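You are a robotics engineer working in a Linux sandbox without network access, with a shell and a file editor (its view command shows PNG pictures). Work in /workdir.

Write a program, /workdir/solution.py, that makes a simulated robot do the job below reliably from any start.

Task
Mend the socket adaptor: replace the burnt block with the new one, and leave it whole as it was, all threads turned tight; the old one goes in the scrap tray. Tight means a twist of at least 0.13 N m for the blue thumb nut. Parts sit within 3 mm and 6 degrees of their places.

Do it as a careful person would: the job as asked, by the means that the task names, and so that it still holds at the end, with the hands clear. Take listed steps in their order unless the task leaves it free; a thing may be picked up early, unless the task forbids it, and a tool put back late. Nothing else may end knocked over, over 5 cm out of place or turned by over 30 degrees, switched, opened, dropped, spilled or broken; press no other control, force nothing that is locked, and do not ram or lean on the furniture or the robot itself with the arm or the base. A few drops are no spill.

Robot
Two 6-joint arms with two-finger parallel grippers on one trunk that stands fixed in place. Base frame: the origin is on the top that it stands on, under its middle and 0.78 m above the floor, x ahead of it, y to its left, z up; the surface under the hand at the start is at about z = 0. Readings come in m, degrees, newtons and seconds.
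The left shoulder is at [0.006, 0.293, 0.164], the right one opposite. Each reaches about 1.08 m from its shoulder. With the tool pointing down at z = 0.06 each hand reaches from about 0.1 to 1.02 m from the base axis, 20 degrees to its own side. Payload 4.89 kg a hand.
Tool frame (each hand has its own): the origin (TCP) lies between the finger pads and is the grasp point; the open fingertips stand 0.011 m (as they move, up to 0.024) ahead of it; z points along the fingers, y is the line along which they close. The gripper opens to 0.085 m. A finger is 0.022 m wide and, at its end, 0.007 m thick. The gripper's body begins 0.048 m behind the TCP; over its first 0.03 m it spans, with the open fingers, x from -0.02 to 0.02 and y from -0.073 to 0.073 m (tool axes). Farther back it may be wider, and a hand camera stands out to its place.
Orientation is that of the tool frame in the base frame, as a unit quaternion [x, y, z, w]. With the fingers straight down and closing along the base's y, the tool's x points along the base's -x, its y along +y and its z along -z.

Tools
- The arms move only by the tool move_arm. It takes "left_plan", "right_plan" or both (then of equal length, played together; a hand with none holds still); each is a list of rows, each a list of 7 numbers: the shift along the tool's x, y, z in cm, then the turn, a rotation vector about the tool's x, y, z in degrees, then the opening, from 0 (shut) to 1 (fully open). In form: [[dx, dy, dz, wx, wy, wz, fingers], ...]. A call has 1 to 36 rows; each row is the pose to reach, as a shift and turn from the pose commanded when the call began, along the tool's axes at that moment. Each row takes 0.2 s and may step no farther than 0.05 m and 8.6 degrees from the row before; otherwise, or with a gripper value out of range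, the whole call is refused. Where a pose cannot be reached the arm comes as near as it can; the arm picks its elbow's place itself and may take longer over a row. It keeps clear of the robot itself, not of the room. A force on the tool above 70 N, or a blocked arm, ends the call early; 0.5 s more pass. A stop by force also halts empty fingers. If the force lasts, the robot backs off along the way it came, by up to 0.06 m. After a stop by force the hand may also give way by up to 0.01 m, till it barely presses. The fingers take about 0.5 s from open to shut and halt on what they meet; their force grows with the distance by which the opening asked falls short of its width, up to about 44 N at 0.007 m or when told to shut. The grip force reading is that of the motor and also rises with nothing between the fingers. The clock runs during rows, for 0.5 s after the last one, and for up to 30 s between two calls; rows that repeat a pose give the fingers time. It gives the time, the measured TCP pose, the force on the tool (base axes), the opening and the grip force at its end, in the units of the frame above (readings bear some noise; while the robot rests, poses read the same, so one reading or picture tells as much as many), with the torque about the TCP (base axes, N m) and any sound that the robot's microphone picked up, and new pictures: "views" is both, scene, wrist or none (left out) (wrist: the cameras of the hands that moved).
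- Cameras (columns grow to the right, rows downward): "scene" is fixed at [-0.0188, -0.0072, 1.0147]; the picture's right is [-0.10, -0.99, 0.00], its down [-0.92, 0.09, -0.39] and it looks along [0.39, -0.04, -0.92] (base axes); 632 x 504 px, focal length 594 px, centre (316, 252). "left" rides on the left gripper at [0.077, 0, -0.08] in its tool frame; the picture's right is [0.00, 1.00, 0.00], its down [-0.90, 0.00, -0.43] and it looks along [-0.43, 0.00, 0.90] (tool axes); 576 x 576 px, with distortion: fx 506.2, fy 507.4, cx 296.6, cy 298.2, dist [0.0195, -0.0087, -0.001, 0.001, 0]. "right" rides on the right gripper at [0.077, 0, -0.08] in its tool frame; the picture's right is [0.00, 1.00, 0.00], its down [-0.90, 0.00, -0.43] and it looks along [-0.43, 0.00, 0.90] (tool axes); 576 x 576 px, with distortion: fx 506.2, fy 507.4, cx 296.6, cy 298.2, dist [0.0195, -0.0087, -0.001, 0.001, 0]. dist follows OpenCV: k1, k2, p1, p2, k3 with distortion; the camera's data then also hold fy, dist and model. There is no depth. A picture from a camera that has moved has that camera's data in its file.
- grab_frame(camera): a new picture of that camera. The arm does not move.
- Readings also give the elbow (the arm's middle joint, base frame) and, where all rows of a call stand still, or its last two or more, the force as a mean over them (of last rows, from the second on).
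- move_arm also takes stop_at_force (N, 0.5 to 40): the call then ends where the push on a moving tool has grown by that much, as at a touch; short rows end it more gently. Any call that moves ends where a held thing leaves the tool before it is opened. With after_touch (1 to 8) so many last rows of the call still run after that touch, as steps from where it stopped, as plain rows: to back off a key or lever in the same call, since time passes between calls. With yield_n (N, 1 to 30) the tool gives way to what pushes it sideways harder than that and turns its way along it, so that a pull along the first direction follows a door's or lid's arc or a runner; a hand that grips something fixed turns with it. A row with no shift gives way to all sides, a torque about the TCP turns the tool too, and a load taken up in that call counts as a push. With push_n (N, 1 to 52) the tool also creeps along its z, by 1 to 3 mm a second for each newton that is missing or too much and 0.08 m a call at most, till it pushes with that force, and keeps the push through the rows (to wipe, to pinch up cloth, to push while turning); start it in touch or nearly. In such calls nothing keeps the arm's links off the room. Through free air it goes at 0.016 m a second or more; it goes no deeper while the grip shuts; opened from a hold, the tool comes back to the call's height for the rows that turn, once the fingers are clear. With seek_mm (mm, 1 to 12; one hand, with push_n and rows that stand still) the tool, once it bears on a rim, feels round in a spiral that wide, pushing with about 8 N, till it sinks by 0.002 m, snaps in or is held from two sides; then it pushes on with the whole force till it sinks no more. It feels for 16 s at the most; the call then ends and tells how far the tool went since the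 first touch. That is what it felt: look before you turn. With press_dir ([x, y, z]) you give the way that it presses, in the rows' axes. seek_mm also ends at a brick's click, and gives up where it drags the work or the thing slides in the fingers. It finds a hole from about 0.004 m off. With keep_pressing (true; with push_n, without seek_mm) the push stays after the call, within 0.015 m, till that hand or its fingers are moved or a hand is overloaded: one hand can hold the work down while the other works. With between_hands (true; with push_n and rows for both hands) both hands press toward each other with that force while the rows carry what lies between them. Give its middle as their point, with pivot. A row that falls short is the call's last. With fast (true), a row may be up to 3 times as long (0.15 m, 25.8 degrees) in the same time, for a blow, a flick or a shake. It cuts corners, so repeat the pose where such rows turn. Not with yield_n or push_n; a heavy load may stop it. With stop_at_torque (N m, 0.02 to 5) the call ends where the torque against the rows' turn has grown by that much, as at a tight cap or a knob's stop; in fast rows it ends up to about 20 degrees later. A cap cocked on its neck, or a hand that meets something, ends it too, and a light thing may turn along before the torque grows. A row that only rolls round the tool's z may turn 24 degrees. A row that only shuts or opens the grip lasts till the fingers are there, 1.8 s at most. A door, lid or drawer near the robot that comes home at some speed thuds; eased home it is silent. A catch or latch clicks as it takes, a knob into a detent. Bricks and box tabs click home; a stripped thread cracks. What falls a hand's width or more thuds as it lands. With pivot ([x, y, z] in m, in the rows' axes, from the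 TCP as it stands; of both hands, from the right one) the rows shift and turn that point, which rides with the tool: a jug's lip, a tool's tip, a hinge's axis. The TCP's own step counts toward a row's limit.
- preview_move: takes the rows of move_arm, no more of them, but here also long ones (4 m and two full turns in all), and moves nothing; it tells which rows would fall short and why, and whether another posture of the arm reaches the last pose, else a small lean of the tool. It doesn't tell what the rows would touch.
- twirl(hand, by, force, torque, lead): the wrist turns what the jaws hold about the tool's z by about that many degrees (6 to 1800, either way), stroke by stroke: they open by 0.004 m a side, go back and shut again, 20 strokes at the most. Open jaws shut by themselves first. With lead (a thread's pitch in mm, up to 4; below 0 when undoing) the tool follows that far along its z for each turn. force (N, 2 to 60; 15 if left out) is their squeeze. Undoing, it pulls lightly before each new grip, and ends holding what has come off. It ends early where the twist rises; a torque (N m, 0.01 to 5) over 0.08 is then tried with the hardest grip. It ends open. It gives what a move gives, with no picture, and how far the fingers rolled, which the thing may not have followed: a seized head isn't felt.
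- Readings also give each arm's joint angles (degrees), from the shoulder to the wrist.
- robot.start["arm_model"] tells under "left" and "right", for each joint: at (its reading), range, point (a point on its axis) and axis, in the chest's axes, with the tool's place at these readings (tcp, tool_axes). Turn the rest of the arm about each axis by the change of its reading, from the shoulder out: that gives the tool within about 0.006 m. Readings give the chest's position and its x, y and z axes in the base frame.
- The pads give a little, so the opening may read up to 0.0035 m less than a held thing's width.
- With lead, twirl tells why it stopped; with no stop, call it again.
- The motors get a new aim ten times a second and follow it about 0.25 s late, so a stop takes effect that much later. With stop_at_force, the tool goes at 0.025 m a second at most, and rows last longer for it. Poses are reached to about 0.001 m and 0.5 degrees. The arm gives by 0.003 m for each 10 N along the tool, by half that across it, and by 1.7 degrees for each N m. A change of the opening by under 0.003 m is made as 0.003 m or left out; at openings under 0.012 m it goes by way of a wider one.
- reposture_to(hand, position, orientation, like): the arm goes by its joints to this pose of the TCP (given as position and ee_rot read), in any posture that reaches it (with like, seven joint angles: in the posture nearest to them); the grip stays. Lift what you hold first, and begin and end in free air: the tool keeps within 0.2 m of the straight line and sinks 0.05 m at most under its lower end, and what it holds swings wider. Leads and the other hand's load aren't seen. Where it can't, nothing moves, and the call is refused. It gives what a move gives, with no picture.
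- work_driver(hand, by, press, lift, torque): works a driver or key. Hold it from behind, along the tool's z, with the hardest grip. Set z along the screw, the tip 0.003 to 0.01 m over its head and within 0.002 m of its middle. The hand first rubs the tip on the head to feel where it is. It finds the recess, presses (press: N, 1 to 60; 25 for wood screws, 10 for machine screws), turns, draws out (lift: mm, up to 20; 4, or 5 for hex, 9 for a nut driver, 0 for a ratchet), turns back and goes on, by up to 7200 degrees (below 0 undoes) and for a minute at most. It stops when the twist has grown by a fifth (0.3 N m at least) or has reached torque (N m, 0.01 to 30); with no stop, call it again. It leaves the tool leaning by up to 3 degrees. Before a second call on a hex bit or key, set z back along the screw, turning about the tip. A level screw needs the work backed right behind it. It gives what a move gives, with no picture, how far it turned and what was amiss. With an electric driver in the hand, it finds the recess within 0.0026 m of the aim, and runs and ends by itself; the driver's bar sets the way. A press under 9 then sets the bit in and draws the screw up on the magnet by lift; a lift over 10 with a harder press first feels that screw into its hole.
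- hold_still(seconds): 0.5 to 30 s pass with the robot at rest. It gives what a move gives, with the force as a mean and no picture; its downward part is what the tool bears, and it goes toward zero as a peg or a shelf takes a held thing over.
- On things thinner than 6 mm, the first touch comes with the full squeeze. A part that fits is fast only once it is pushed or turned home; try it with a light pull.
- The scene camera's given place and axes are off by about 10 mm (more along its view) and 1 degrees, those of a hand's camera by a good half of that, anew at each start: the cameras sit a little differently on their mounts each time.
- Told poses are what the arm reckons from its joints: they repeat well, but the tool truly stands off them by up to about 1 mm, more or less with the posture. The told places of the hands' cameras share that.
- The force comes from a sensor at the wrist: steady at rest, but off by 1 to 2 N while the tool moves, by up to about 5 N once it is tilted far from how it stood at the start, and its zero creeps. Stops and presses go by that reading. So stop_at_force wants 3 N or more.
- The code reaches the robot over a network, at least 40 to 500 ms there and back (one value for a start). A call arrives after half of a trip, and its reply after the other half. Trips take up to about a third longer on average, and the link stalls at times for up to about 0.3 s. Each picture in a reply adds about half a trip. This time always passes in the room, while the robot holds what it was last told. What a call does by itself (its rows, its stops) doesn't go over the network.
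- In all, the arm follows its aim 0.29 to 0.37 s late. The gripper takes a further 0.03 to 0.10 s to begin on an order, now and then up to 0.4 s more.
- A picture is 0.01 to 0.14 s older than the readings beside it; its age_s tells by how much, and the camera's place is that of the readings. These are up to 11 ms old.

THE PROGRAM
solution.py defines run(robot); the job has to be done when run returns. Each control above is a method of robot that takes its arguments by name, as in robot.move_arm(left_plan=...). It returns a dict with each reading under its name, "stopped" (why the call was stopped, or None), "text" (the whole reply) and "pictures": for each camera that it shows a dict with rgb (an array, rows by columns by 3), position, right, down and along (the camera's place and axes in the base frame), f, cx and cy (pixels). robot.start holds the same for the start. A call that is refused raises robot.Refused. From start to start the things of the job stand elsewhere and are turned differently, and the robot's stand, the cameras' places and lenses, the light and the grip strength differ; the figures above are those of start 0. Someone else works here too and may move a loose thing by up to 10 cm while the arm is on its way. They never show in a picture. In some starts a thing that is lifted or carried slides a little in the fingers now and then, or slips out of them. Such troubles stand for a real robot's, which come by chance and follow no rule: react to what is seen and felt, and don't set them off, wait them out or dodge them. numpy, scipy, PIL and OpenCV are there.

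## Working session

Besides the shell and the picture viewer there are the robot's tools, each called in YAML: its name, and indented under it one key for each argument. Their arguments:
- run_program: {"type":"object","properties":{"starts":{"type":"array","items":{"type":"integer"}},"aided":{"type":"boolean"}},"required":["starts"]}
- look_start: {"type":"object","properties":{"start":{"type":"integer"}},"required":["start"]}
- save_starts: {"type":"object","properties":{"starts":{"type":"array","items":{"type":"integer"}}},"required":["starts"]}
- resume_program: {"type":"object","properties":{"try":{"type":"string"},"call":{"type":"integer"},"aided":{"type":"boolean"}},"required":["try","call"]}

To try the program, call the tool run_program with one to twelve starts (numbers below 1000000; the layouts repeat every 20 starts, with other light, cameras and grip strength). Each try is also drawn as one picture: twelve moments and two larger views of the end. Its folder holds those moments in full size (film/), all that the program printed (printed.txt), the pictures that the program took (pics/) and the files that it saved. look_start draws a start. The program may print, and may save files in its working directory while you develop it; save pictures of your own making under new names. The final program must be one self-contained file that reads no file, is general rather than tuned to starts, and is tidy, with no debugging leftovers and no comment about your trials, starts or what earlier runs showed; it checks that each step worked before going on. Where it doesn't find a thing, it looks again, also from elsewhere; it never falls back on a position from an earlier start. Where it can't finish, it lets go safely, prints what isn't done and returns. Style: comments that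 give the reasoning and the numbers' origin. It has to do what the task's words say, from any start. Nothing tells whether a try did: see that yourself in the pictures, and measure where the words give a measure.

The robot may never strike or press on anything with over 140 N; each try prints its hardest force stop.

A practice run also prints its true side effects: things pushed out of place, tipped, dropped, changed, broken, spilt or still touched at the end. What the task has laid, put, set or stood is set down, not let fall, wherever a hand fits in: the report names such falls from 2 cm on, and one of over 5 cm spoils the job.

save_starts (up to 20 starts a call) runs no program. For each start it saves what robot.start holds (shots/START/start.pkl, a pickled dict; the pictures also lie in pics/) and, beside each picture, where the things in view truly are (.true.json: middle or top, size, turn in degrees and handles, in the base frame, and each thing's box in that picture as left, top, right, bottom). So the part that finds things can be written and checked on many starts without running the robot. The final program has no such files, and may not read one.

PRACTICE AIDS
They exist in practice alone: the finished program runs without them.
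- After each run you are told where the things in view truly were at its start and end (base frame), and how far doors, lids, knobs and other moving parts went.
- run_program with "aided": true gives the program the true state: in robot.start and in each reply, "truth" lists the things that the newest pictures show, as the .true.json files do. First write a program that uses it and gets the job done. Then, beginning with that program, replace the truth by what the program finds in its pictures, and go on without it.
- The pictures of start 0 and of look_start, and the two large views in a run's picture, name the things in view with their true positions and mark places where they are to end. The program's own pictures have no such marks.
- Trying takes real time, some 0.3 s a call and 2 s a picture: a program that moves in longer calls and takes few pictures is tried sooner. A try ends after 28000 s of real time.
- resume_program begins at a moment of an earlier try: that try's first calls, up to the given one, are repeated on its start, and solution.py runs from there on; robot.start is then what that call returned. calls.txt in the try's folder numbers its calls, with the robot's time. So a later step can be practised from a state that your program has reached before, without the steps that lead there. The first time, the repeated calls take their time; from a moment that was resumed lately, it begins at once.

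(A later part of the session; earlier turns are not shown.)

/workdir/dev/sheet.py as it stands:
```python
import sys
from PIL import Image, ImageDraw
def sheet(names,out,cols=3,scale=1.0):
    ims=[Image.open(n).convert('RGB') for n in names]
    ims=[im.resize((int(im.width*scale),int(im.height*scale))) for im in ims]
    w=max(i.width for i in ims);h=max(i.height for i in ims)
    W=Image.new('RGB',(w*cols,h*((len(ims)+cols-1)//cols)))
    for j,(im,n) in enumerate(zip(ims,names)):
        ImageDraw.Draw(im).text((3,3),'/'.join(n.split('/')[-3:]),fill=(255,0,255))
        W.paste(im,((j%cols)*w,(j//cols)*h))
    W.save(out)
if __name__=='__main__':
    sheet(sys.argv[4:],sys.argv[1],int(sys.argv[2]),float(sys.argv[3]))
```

```bash
cd /workdir; python3 dev/sheet.py /tmp/s1.png 4 0.66 runs/002_start1/a{0,1,3,5,7,8}.png runs/006_start1/n{1,4,8,11,13,15}.png; python3 dev/sheet.py /tmp/s2.png 4 0.66 runs/007_start1/m{0,2,5,7,9,12,14,16}.png runs/008_start1/k{1,4,7,10}.png
```

```text
(no output)
```

View /tmp/s1.png

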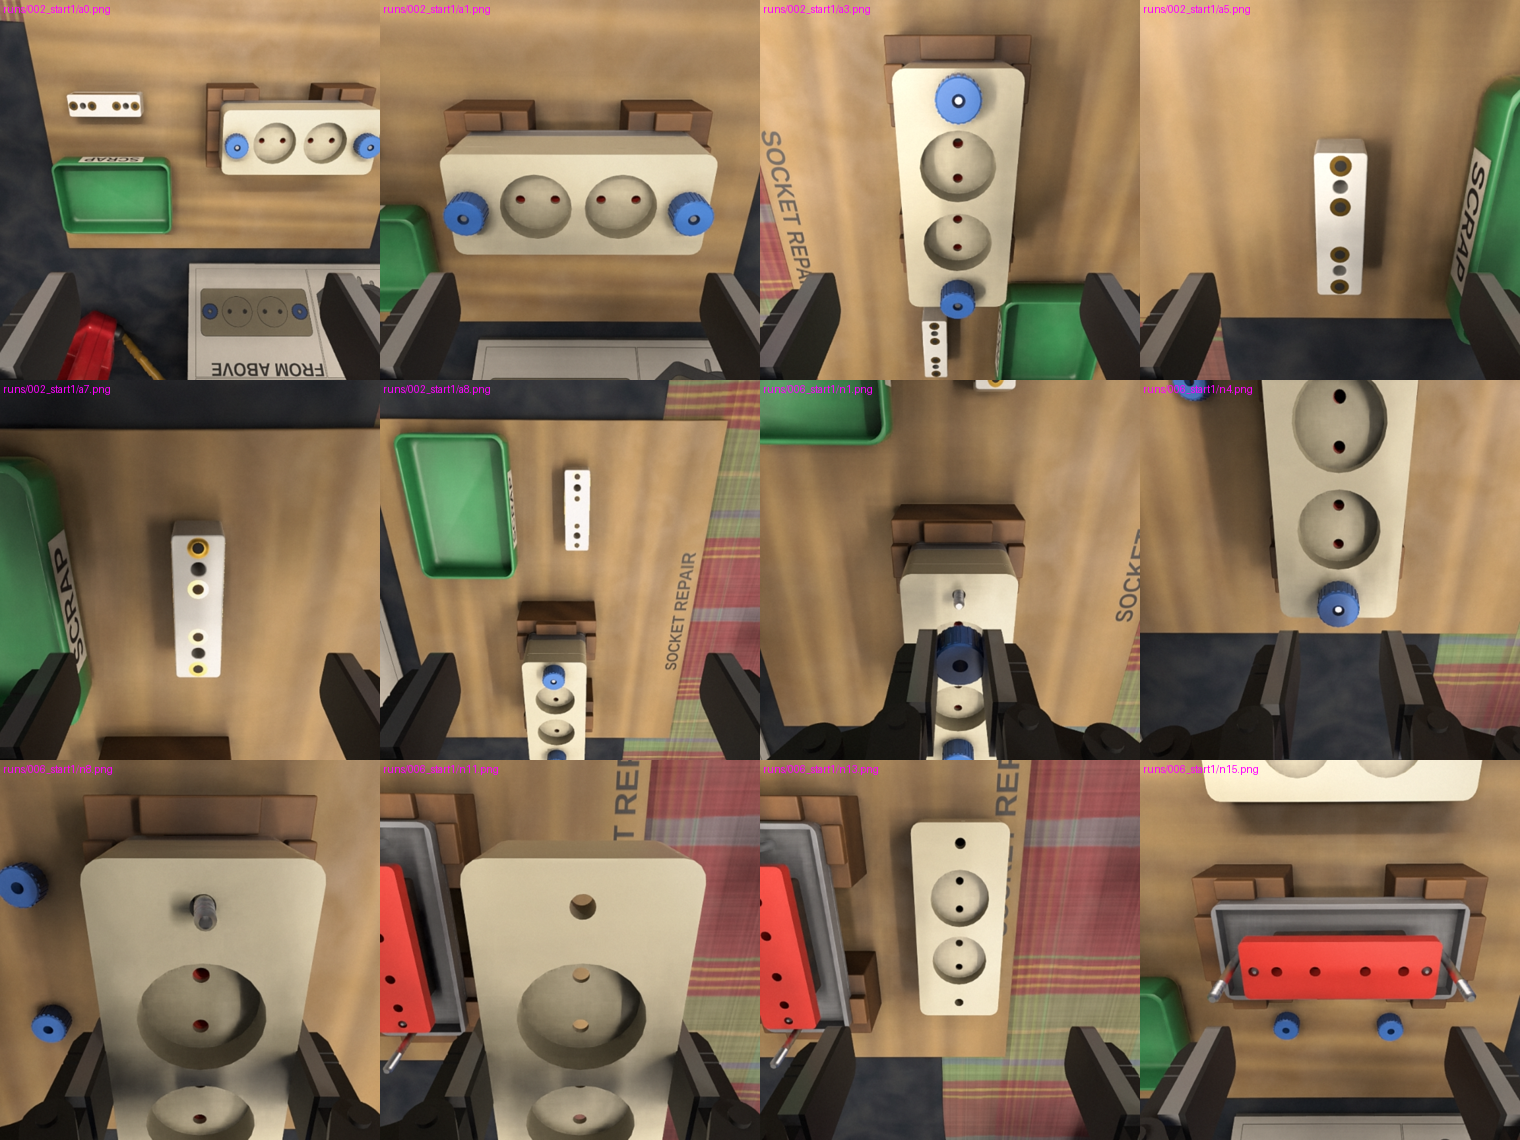

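View /tmp/s2.png

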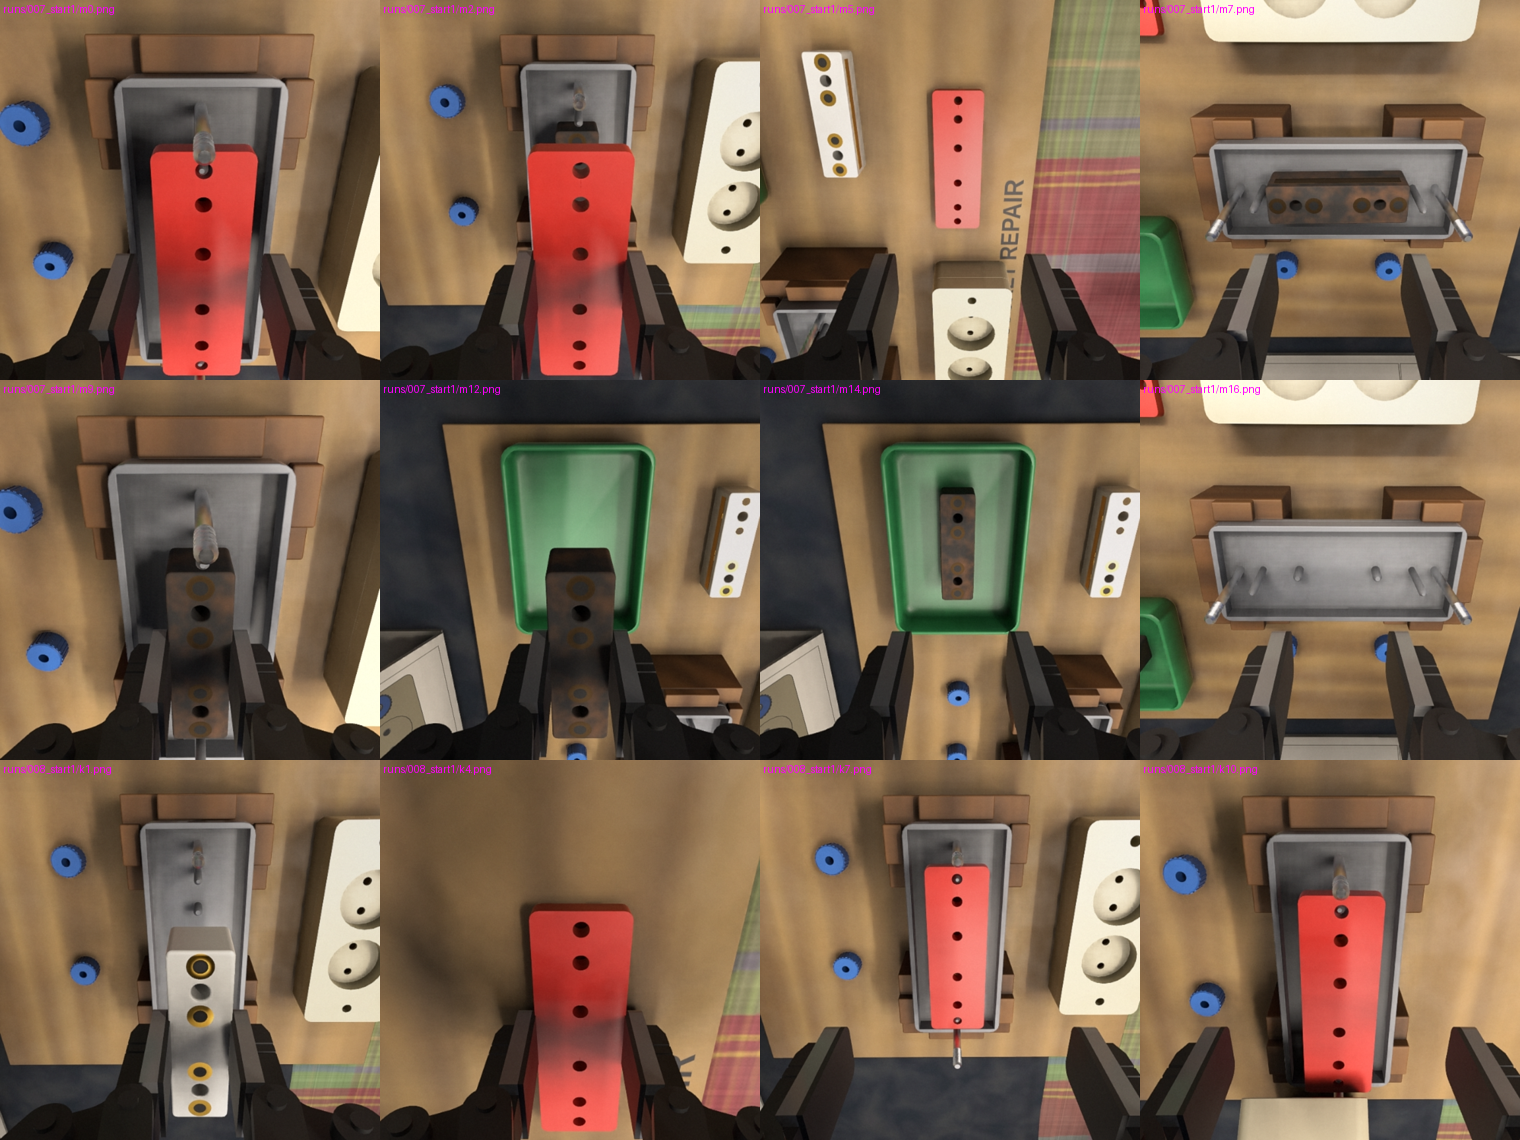

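View /tmp/scenes.png

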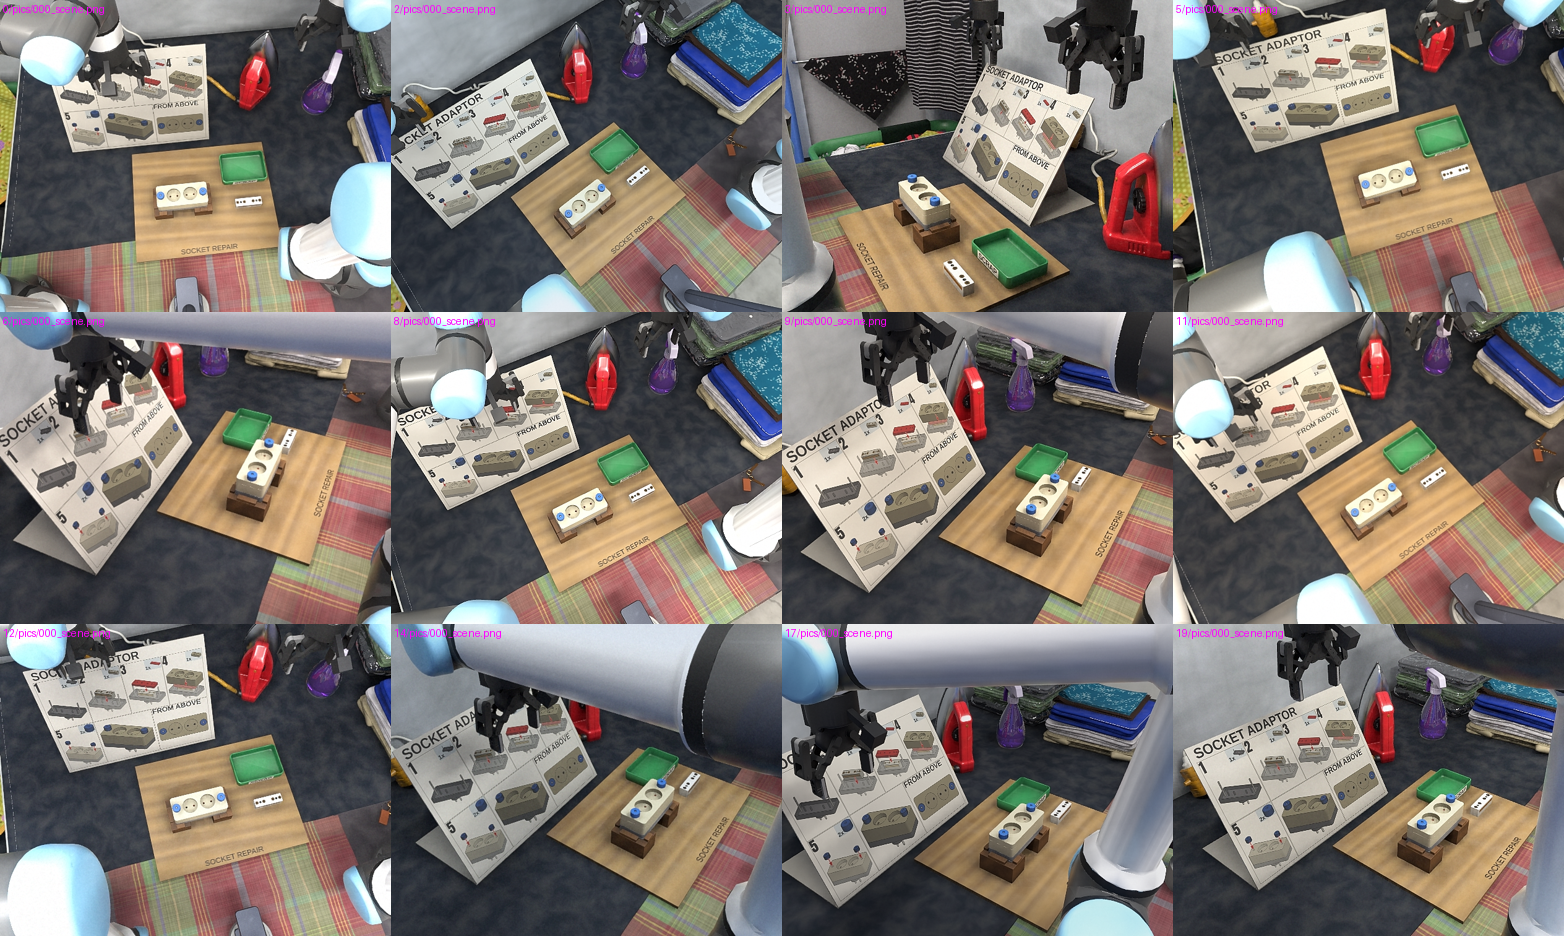

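```bash
cd /workdir; python3 - <<'EOF'
import pickle,numpy as np,json,glob
d=pickle.load(open('runs/002_start1/a3.pkl','rb'))
print({k:(v if k!='rgb' else v.shape) for k,v in d['pic'].items()}); print(d['p'],d['q'],d['width']); print(d['truth'])
for i in range(20):
    s=pickle.load(open(f'shots/{i}/start.pkl','rb'))
    t=json.load(open(f'shots/{i}/pics/000_scene.true.json'))
    t=t if isinstance(t,list) else t.get('things',t)
    c=[x for x in t if 'cover' in x['name']][0]
    p=s['pictures']['right']
    print(i,s['left_position'],s['right_position'],c['centre'],round(p['f'],1),round(p['cx'],1),round(p['cy'],1),p['rgb'].shape,p.get('dist'), s['pictures']['scene']['rgb'].shape, s['pictures']['scene'].get('dist'))
EOF
```

```text
{'position': array([0.3344, 0.1169, 0.2483]), 'right': array([1.0e+00, 5.0e-04, 1.9e-03]), 'down': array([-4.000e-04, -9.008e-01,  4.343e-01]), 'along': array([ 0.002 , -0.4343, -0.9008]), 'f': 506.2, 'cx': 296.6, 'cy': 298.2, 'fy': 507.4, 'dist': array([ 0.0195, -0.0087, -0.001 ,  0.001 ,  0.    ]), 'model': 'radial', 'age_s': 0.048, 'rgb': (576, 576, 3)}
[0.3351 0.0401 0.1698] [ 0.70810445  0.70610416 -0.00100015  0.0020003 ] 0.0851
[{'name': 'new block', 'centre': [0.315, -0.145, 0.02], 'size': [0.074, 0.022, 0.022], 'yaw': -90.0, 'tilt': 0, 'foot_top_z': [0.009, 0.031]}, {'name': 'red guard plate', 'centre': [0.335, 0.04, 0.079], 'size': [0.098, 0.032, 0.008], 'yaw': -90.0, 'tilt': 0, 'foot_top_z': [0.075, 0.083]}, {'name': 'socket adaptor cover', 'centre': [0.335, 0.04, 0.079], 'size': [0.135, 0.058, 0.033], 'yaw': -90.0, 'tilt': 0, 'foot_top_z': [0.063, 0.096]}, {'name': 'blue thumb nut', 'centre': [0.335, 0.096, 0.102], 'size': [0.019, 0.019, 0.012], 'yaw': -90.0, 'tilt': 0, 'foot_top_z': [0.096, 0.108]}, {'name': 'blue thumb nut', 'centre':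 [0.335, -0.016, 0.102], 'size': [0.019, 0.019, 0.012], 'yaw': -90.0, 'tilt': 0, 'foot_top_z': [0.096, 0.108]}, {'name': 'burnt block', 'centre': [0.335, 0.04, 0.064], 'size': [0.074, 0.022, 0.022], 'yaw': -90.0, 'tilt': 0, 'foot_top_z': [0.053, 0.075]}, {'name': 'scrap tray', 'top': [0.42, -0.145, 0.013], 'size': [0.124, 0.084], 'yaw': -90.0}, {'name': 'socket adaptor base', 'centre': [0.335, 0.04, 0.06], 'size': [0.135, 0.058, 0.094], 'yaw': -90.0, 'tilt': 0, 'foot_top_z': [0.013, 0.107]}, {'name': 'socket repair board', 'centre': [0.345, -0.02, 0.028], 'size': [0.4, 0.32, 0.056], 'yaw': -90.0, 'tilt': 0, 'foot_top_z': [0.0, 0.056]}, {'name': 'scrap tray', 'centre': [0.42, -0.145, 0.023], 'size': [0.13, 0.09, 0.028], 'yaw': -90.0, 'tilt': 0, 'foot_top_z': [0.009, 0.037]}, {'name': 'leaflet', 'centre': [0.63, 0.15, 0.133], 'size': [0.42, 0.193, 0.265], 'yaw': -90.0, 'tilt': 0, 'foot_top_z': [0.0, 0.265]}, {'name': 'heat dial', 'centre': [0.674, -0.214, 0.101], 'handles': [[0.674, -0.213, 0.101]], 'moves': 'turns', 'axis': [-0.86, 0.5, -0.12], 'pivot': [0.678, -0.216, 0.102], 'now': 0.0, 'shut_open': [0.0, 270.0]}, {'name': 'red iron', 'centre': [0.692, -0.171, 0.129], 'size': [0.272, 0.202, 0.121], 'yaw': 150.0, 'tilt': 97, 'foot_top_z': [-0.013, 0.271], 'handles': [[0.639, -0.193, 0.093]]}]
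0 [0.4643, 0.1024, 0.3618] [0.5556, -0.3813, 0.3222] [0.285, -0.01, 0.079] 506.2 296.6 298.2 (576, 576, 3) [ 0.0195 -0.0087 -0.001   0.001   0.    ] (504, 632, 3) None
1 [0.5038, 0.2469, 0.3377] [0.5183, -0.2154, 0.361] [0.335, 0.04, 0.079] 506.2 296.6 298.2 (576, 576, 3) [ 0.0195 -0.0087 -0.001   0.001   0.    ] (504, 632, 3) None
2 [0.6023, 0.3057, 0.3635] [0.4937, -0.2666, 0.3909] [0.335, 0.04, 0.079] 506.2 296.6 298.2 (576, 576, 3) [ 0.0195 -0.0087 -0.001   0.001   0.    ] (504, 632, 3) None
3 [0.6496, 0.3241, 0.2856] [0.5165, -0.2188, 0.337] [0.335, 0.04, 0.079] 506.2 296.6 298.2 (576, 576, 3) [ 0.0195 -0.0087 -0.001   0.001   0.    ] (504, 632, 3) None
4 [0.5903, 0.2695, 0.2988] [0.5514, -0.1045, 0.3332] [0.335, 0.09, 0.079] 506.2 296.6 298.2 (576, 576, 3) [ 0.0195 -0.0087 -0.001   0.001   0.    ] (504, 632, 3) None
5 [0.6205, 0.3518, 0.3533] [0.5506, -0.1057, 0.3011] [0.335, 0.09, 0.079] 506.2 296.6 298.2 (576, 576, 3) [ 0.0195 -0.0087 -0.001   0.001   0.    ] (504, 632, 3) None
6 [0.5509, 0.2501, 0.2872] [0.5242, -0.2011, 0.3757] [0.335, 0.04, 0.079] 506.2 296.6 298.2 (576, 576, 3) [ 0.0195 -0.0087 -0.001   0.001   0.    ] (504, 632, 3) None
7 [0.6066, 0.2365, 0.3321] [0.6669, -0.3426, 0.2888] [0.335, 0.04, 0.079] 506.2 296.6 298.2 (576, 576, 3) [ 0.0195 -0.0087 -0.001   0.001   0.    ] (504, 632, 3) None
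8 [0.554, 0.0875, 0.3055] [0.5561, -0.3521, 0.2979] [0.335, -0.01, 0.079] 506.2 296.6 298.2 (576, 576, 3) [ 0.0195 -0.0087 -0.001   0.001   0.    ] (504, 632, 3) None
9 [0.5228, 0.2025, 0.3624] [0.5245, -0.1988, 0.3665] [0.335, 0.04, 0.079] 506.2 296.6 298.2 (576, 576, 3) [ 0.0195 -0.0087 -0.001   0.001   0.    ] (504, 632, 3) None
10 [0.5283, 0.1882, 0.3827] [0.6005, -0.2834, 0.3313] [0.335, 0.04, 0.079] 506.2 296.6 298.2 (576, 576, 3) [ 0.0195 -0.0087 -0.001   0.001   0.    ] (504, 632, 3) None
11 [0.5765, 0.2283, 0.293] [0.5036, -0.247, 0.3346] [0.335, 0.04, 0.079] 506.2 296.6 298.2 (576, 576, 3) [ 0.0195 -0.0087 -0.001   0.001   0.    ] (504, 632, 3) None
12 [0.6346, 0.2185, 0.2964] [0.5082, -0.2377, 0.3283] [0.335, 0.04, 0.079] 506.2 296.6 298.2 (576, 576, 3) [ 0.0195 -0.0087 -0.001   0.001   0.    ] (504, 632, 3) None
13 [0.552, 0.3922, 0.3819] [0.5524, -0.0989, 0.3238] [0.335, 0.14, 0.079] 506.2 296.6 298.2 (576, 576, 3) [ 0.0195 -0.0087 -0.001   0.001   0.    ] (504, 632, 3) None
14 [0.5172, 0.2199, 0.2915] [0.499, -0.2564, 0.3442] [0.335, 0.04, 0.079] 506.2 296.6 298.2 (576, 576, 3) [ 0.0195 -0.0087 -0.001   0.001   0.    ] (504, 632, 3) None
15 [0.5465, 0.2729, 0.3206] [0.5811, -0.201, 0.336] [0.335, 0.04, 0.079] 506.2 296.6 298.2 (576, 576, 3) [ 0.0195 -0.0087 -0.001   0.001   0.    ] (504, 632, 3) None
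16 [0.6047, 0.2673, 0.3427] [0.5305, -0.1812, 0.3105] [0.335, 0.04, 0.079] 506.2 296.6 298.2 (576, 576, 3) [ 0.0195 -0.0087 -0.001   0.001   0.    ] (504, 632, 3) None
17 [0.5045, 0.4151, 0.2824] [0.558, -0.0589, 0.3633] [0.335, 0.14, 0.079] 506.2 296.6 298.2 (576, 576, 3) [ 0.0195 -0.0087 -0.001   0.001   0.    ] (504, 632, 3) None
18 [0.5355, 0.1676, 0.3175] [0.5309, -0.1815, 0.3371] [0.335, 0.04, 0.079] 506.2 296.6 298.2 (576, 576, 3) [ 0.0195 -0.0087 -0.001   0.001   0.    ] (504, 632, 3) None
19 [0.5375, 0.1612, 0.3587] [0.6209, -0.3206, 0.3162] [0.335, 0.04, 0.079] 506.2 296.6 298.2 (576, 576, 3) [ 0.0195 -0.0087 -0.001   0.001   0.    ] (504, 632, 3) None
```

```bash
cd /workdir; python3 - <<'EOF'
import pickle,numpy as np
from scipy.spatial.transform import Rotation as Rot
for i in range(20):
    s=pickle.load(open(f'shots/{i}/start.pkl','rb'))
    p=s['pictures']['right']; R=Rot.from_quat(s['right_ee_rot'])
    print(i,np.round(R.inv().apply(np.array(p['position'])-s['right_position']),4), np.round(R.inv().apply(p['along']),3), np.round(R.inv().apply(p['right']),3), np.round(s['right_ee_rot'],2), s['right_joint angles'])
print(s.keys())
EOF
```

```text
0 [ 0.0764 -0.0009 -0.0789] [-0.431  0.002  0.902] [ 0.002  1.    -0.001] [-0.  1. -0.  0.] [-11.1, -1.7, 0.0, 95.3, 93.7, 90.1, -11.2]
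1 [ 0.0765 -0.0006 -0.0788] [-0.431  0.001  0.902] [ 0.001  1.    -0.   ] [0. 1. 0. 0.] [8.6, -1.1, 0.0, 89.0, 87.9, 90.0, 8.6]
2 [ 0.0764 -0.0009 -0.079 ] [-0.431  0.001  0.902] [ 0.001  1.    -0.   ] [0. 1. 0. 0.] [2.6, -6.7, 0.0, 89.9, 83.3, 90.0, 2.7]
3 [ 0.0765 -0.001  -0.0791] [-0.431 -0.     0.902] [0.001 1.    0.001] [0. 1. 0. 0.] [8.2, -1.6, 0.0, 93.0, 91.5, 89.9, 8.2]
4 [ 0.0767 -0.0007 -0.0787] [-0.431 -0.     0.903] [-0.  1.  0.] [0. 1. 0. 0.] [19.4, 10.3, 0.0, 80.7, 91.1, 89.9, 19.5]
5 [ 0.0761 -0.0006 -0.079 ] [-0.429 -0.     0.903] [0.001 1.    0.001] [0. 1. 0. 0.] [19.3, 10.5, 0.0, 85.2, 95.7, 89.9, 19.4]
6 [ 0.0765 -0.0011 -0.0789] [-0.432  0.     0.902] [-0.001  1.    -0.001] [0. 1. 0. 0.] [10.0, 0.6, 0.0, 85.3, 85.8, 89.9, 10.1]
7 [ 0.0762 -0.0009 -0.0794] [-0.43  -0.     0.903] [0.002 1.    0.001] [0. 1. 0. 0.] [-5.4, 14.6, 0.0, 81.9, 96.6, 90.0, -5.4]
8 [ 0.0764 -0.0009 -0.0791] [-0.43  -0.     0.903] [-0.001  1.     0.   ] [-0.  1.  0.  0.] [-7.7, -0.8, 0.0, 98.0, 97.1, 90.0, -7.8]
9 [ 0.0762 -0.0008 -0.0791] [-0.43  -0.001  0.903] [-0.     1.     0.001] [0. 1. 0. 0.] [10.3, 0.6, 0.0, 86.5, 87.3, 90.0, 10.3]
10 [ 0.0764 -0.0008 -0.0789] [-0.431 -0.001  0.902] [-0.     1.     0.001] [0. 1. 0. 0.] [0.3, 6.7, 0.0, 85.2, 91.9, 90.0, 0.3]
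11 [ 0.0766 -0.0008 -0.0788] [-0.43   0.002  0.903] [-0.     1.    -0.002] [0. 1. 0. 0.] [4.9, -4.8, 0.0, 96.4, 91.7, 89.9, 5.0]
12 [ 0.0764 -0.001  -0.0791] [-0.43   0.     0.903] [0.001 1.    0.   ] [0. 1. 0. 0.] [6.0, -3.7, 0.0, 96.3, 92.8, 90.0, 6.1]
13 [ 0.0769 -0.0009 -0.0789] [-0.43  -0.001  0.903] [-0.     1.     0.001] [0. 1. 0. 0.] [19.9, 10.9, 0.0, 81.4, 92.3, 90.0, 19.9]
14 [ 0.0765 -0.0007 -0.0791] [-0.43  -0.     0.903] [0. 1. 0.] [0. 1. 0. 0.] [3.8, -5.8, 0.0, 95.9, 90.1, 90.0, 3.8]
15 [ 0.0765 -0.0011 -0.0789] [-0.43   0.001  0.903] [ 0.001  1.    -0.001] [ 0.  1. -0.  0.] [9.1, 7.8, 0.0, 83.2, 91.0, 90.1, 9.2]
16 [ 0.0763 -0.0009 -0.0791] [-0.431 -0.     0.902] [-0.001  1.     0.   ] [0. 1. 0. 0.] [12.2, 2.6, 0.0, 92.7, 95.4, 89.9, 12.2]
17 [ 0.0762 -0.0011 -0.0791] [-0.431  0.001  0.902] [ 0.     1.    -0.001] [0. 1. 0. 0.] [23.4, 14.9, 0.0, 70.6, 85.5, 90.0, 23.3]
18 [ 0.0764 -0.0006 -0.0791] [-0.43   0.     0.903] [0.002 1.    0.   ] [0. 1. 0. 0.] [12.2, 2.5, 0.0, 88.9, 91.4, 89.9, 12.4]
19 [ 0.0764 -0.0007 -0.0792] [-0.429 -0.001  0.903] [0.    1.    0.001] [0. 1. 0. 0.] [-3.6, 8.4, 0.0, 85.4, 93.9, 89.9, -3.4]
dict_keys(['stopped', 'text', 'clock', 'left_position', 'left_ee_rot', 'left_wrist_force', 'left_moment', 'left_grip_width', 'left_grasp_force', 'left_joint angles', 'left_elbow', 'right_position', 'right_ee_rot', 'right_wrist_force', 'right_moment', 'right_grip_width', 'right_grasp_force', 'right_joint angles', 'right_elbow', 'chest position', 'chest axes', 'pictures', 'arm_model'])
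```

```bash
cd /workdir; mkdir -p dev/v; cat > dev/v/core0.py <<'EOF'
import numpy as np, cv2, pickle
from scipy.spatial.transform import Rotation as Rot
class View:
    def __init__(s, pic, mount=np.zeros(6)):
        s.pic=pic; s.rgb=pic['rgb']
        u,_,vt=np.linalg.svd(np.column_stack([pic['right'],pic['down'],pic['along']])); s.R0=u@vt
        s.t0=np.array(pic['position'],float)
        s.f=np.array([pic['f'],pic.get('fy',pic['f'])]); s.c=np.array([pic['cx'],pic['cy']])
        s.dist=np.zeros(5) if pic.get('dist') is None else np.array(pic['dist'],float)
        s.set_mount(mount)
        s.img=cv2.GaussianBlur(s.rgb.astype(np.float32),(0,0),0.8)
    def set_mount(s,m):
        s.R=s.R0@Rot.from_rotvec(m[3:6]).as_matrix(); s.t=s.t0+s.R0@m[:3]
    def project(s,P):
        q=(P-s.t)@s.R; z=np.maximum(q[...,2],1e-3); x,y=q[...,0]/z,q[...,1]/z
        k1,k2,p1,p2,k3=s.dist; r2=np.minimum(x*x+y*y,1.5); k=1+r2*(k1+r2*(k2+r2*k3))
        return np.stack([x*k+2*p1*x*y+p2*(r2+2*x*x), y*k+p1*(r2+2*y*y)+2*p2*x*y],-1)*s.f+s.c
    def rect(s,c,z,half,res):
        gx=np.arange(-half[0],half[0]+res/2,res); gy=np.arange(-half[1],half[1]+res/2,res)
        X,Y=np.meshgrid(gx+c[0],gy+c[1],indexing='ij')
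        uv=s.project(np.stack([X,Y,np.full_like(X,z)],-1)).astype(np.float32)
        return cv2.remap(s.rgb,uv[...,0],uv[...,1],cv2.INTER_CUBIC)
def load(n):
    return pickle.load(open('/workdir/runs/'+n+'.pkl','rb'))
EOF
cat > /tmp/r.py <<'EOF'
import sys; sys.path.insert(0,'dev/v')
from core0 import *
out=[]
for n,c,z in [('002_start1/a3',(0.335,0.04),0.096),('006_start1/n15',(0.335,0.04),0.083),('002_start1/a5',(0.315,-0.145),0.031),('007_start1/m16',(0.335,0.04),0.063)]:
    v=View(load(n)['pic']); im=v.rect(c,z,(0.036,0.08),0.000125)
    for k in range(-8,9): cv2.line(im,(640+80*k,0),(640+80*k,12),(255,0,255),1)
    for k in range(-3,4): cv2.line(im,(0,288+80*k),(12,288+80*k),(255,0,255),1)
    out.append(im)
cv2.imwrite('/tmp/r1.png',np.vstack(out[:2])[...,::-1]);cv2.imwrite('/tmp/r2.png',np.vstack(out[2:])[...,::-1])
EOF
python3 /tmp/r.py
```

```text
(no output)
```

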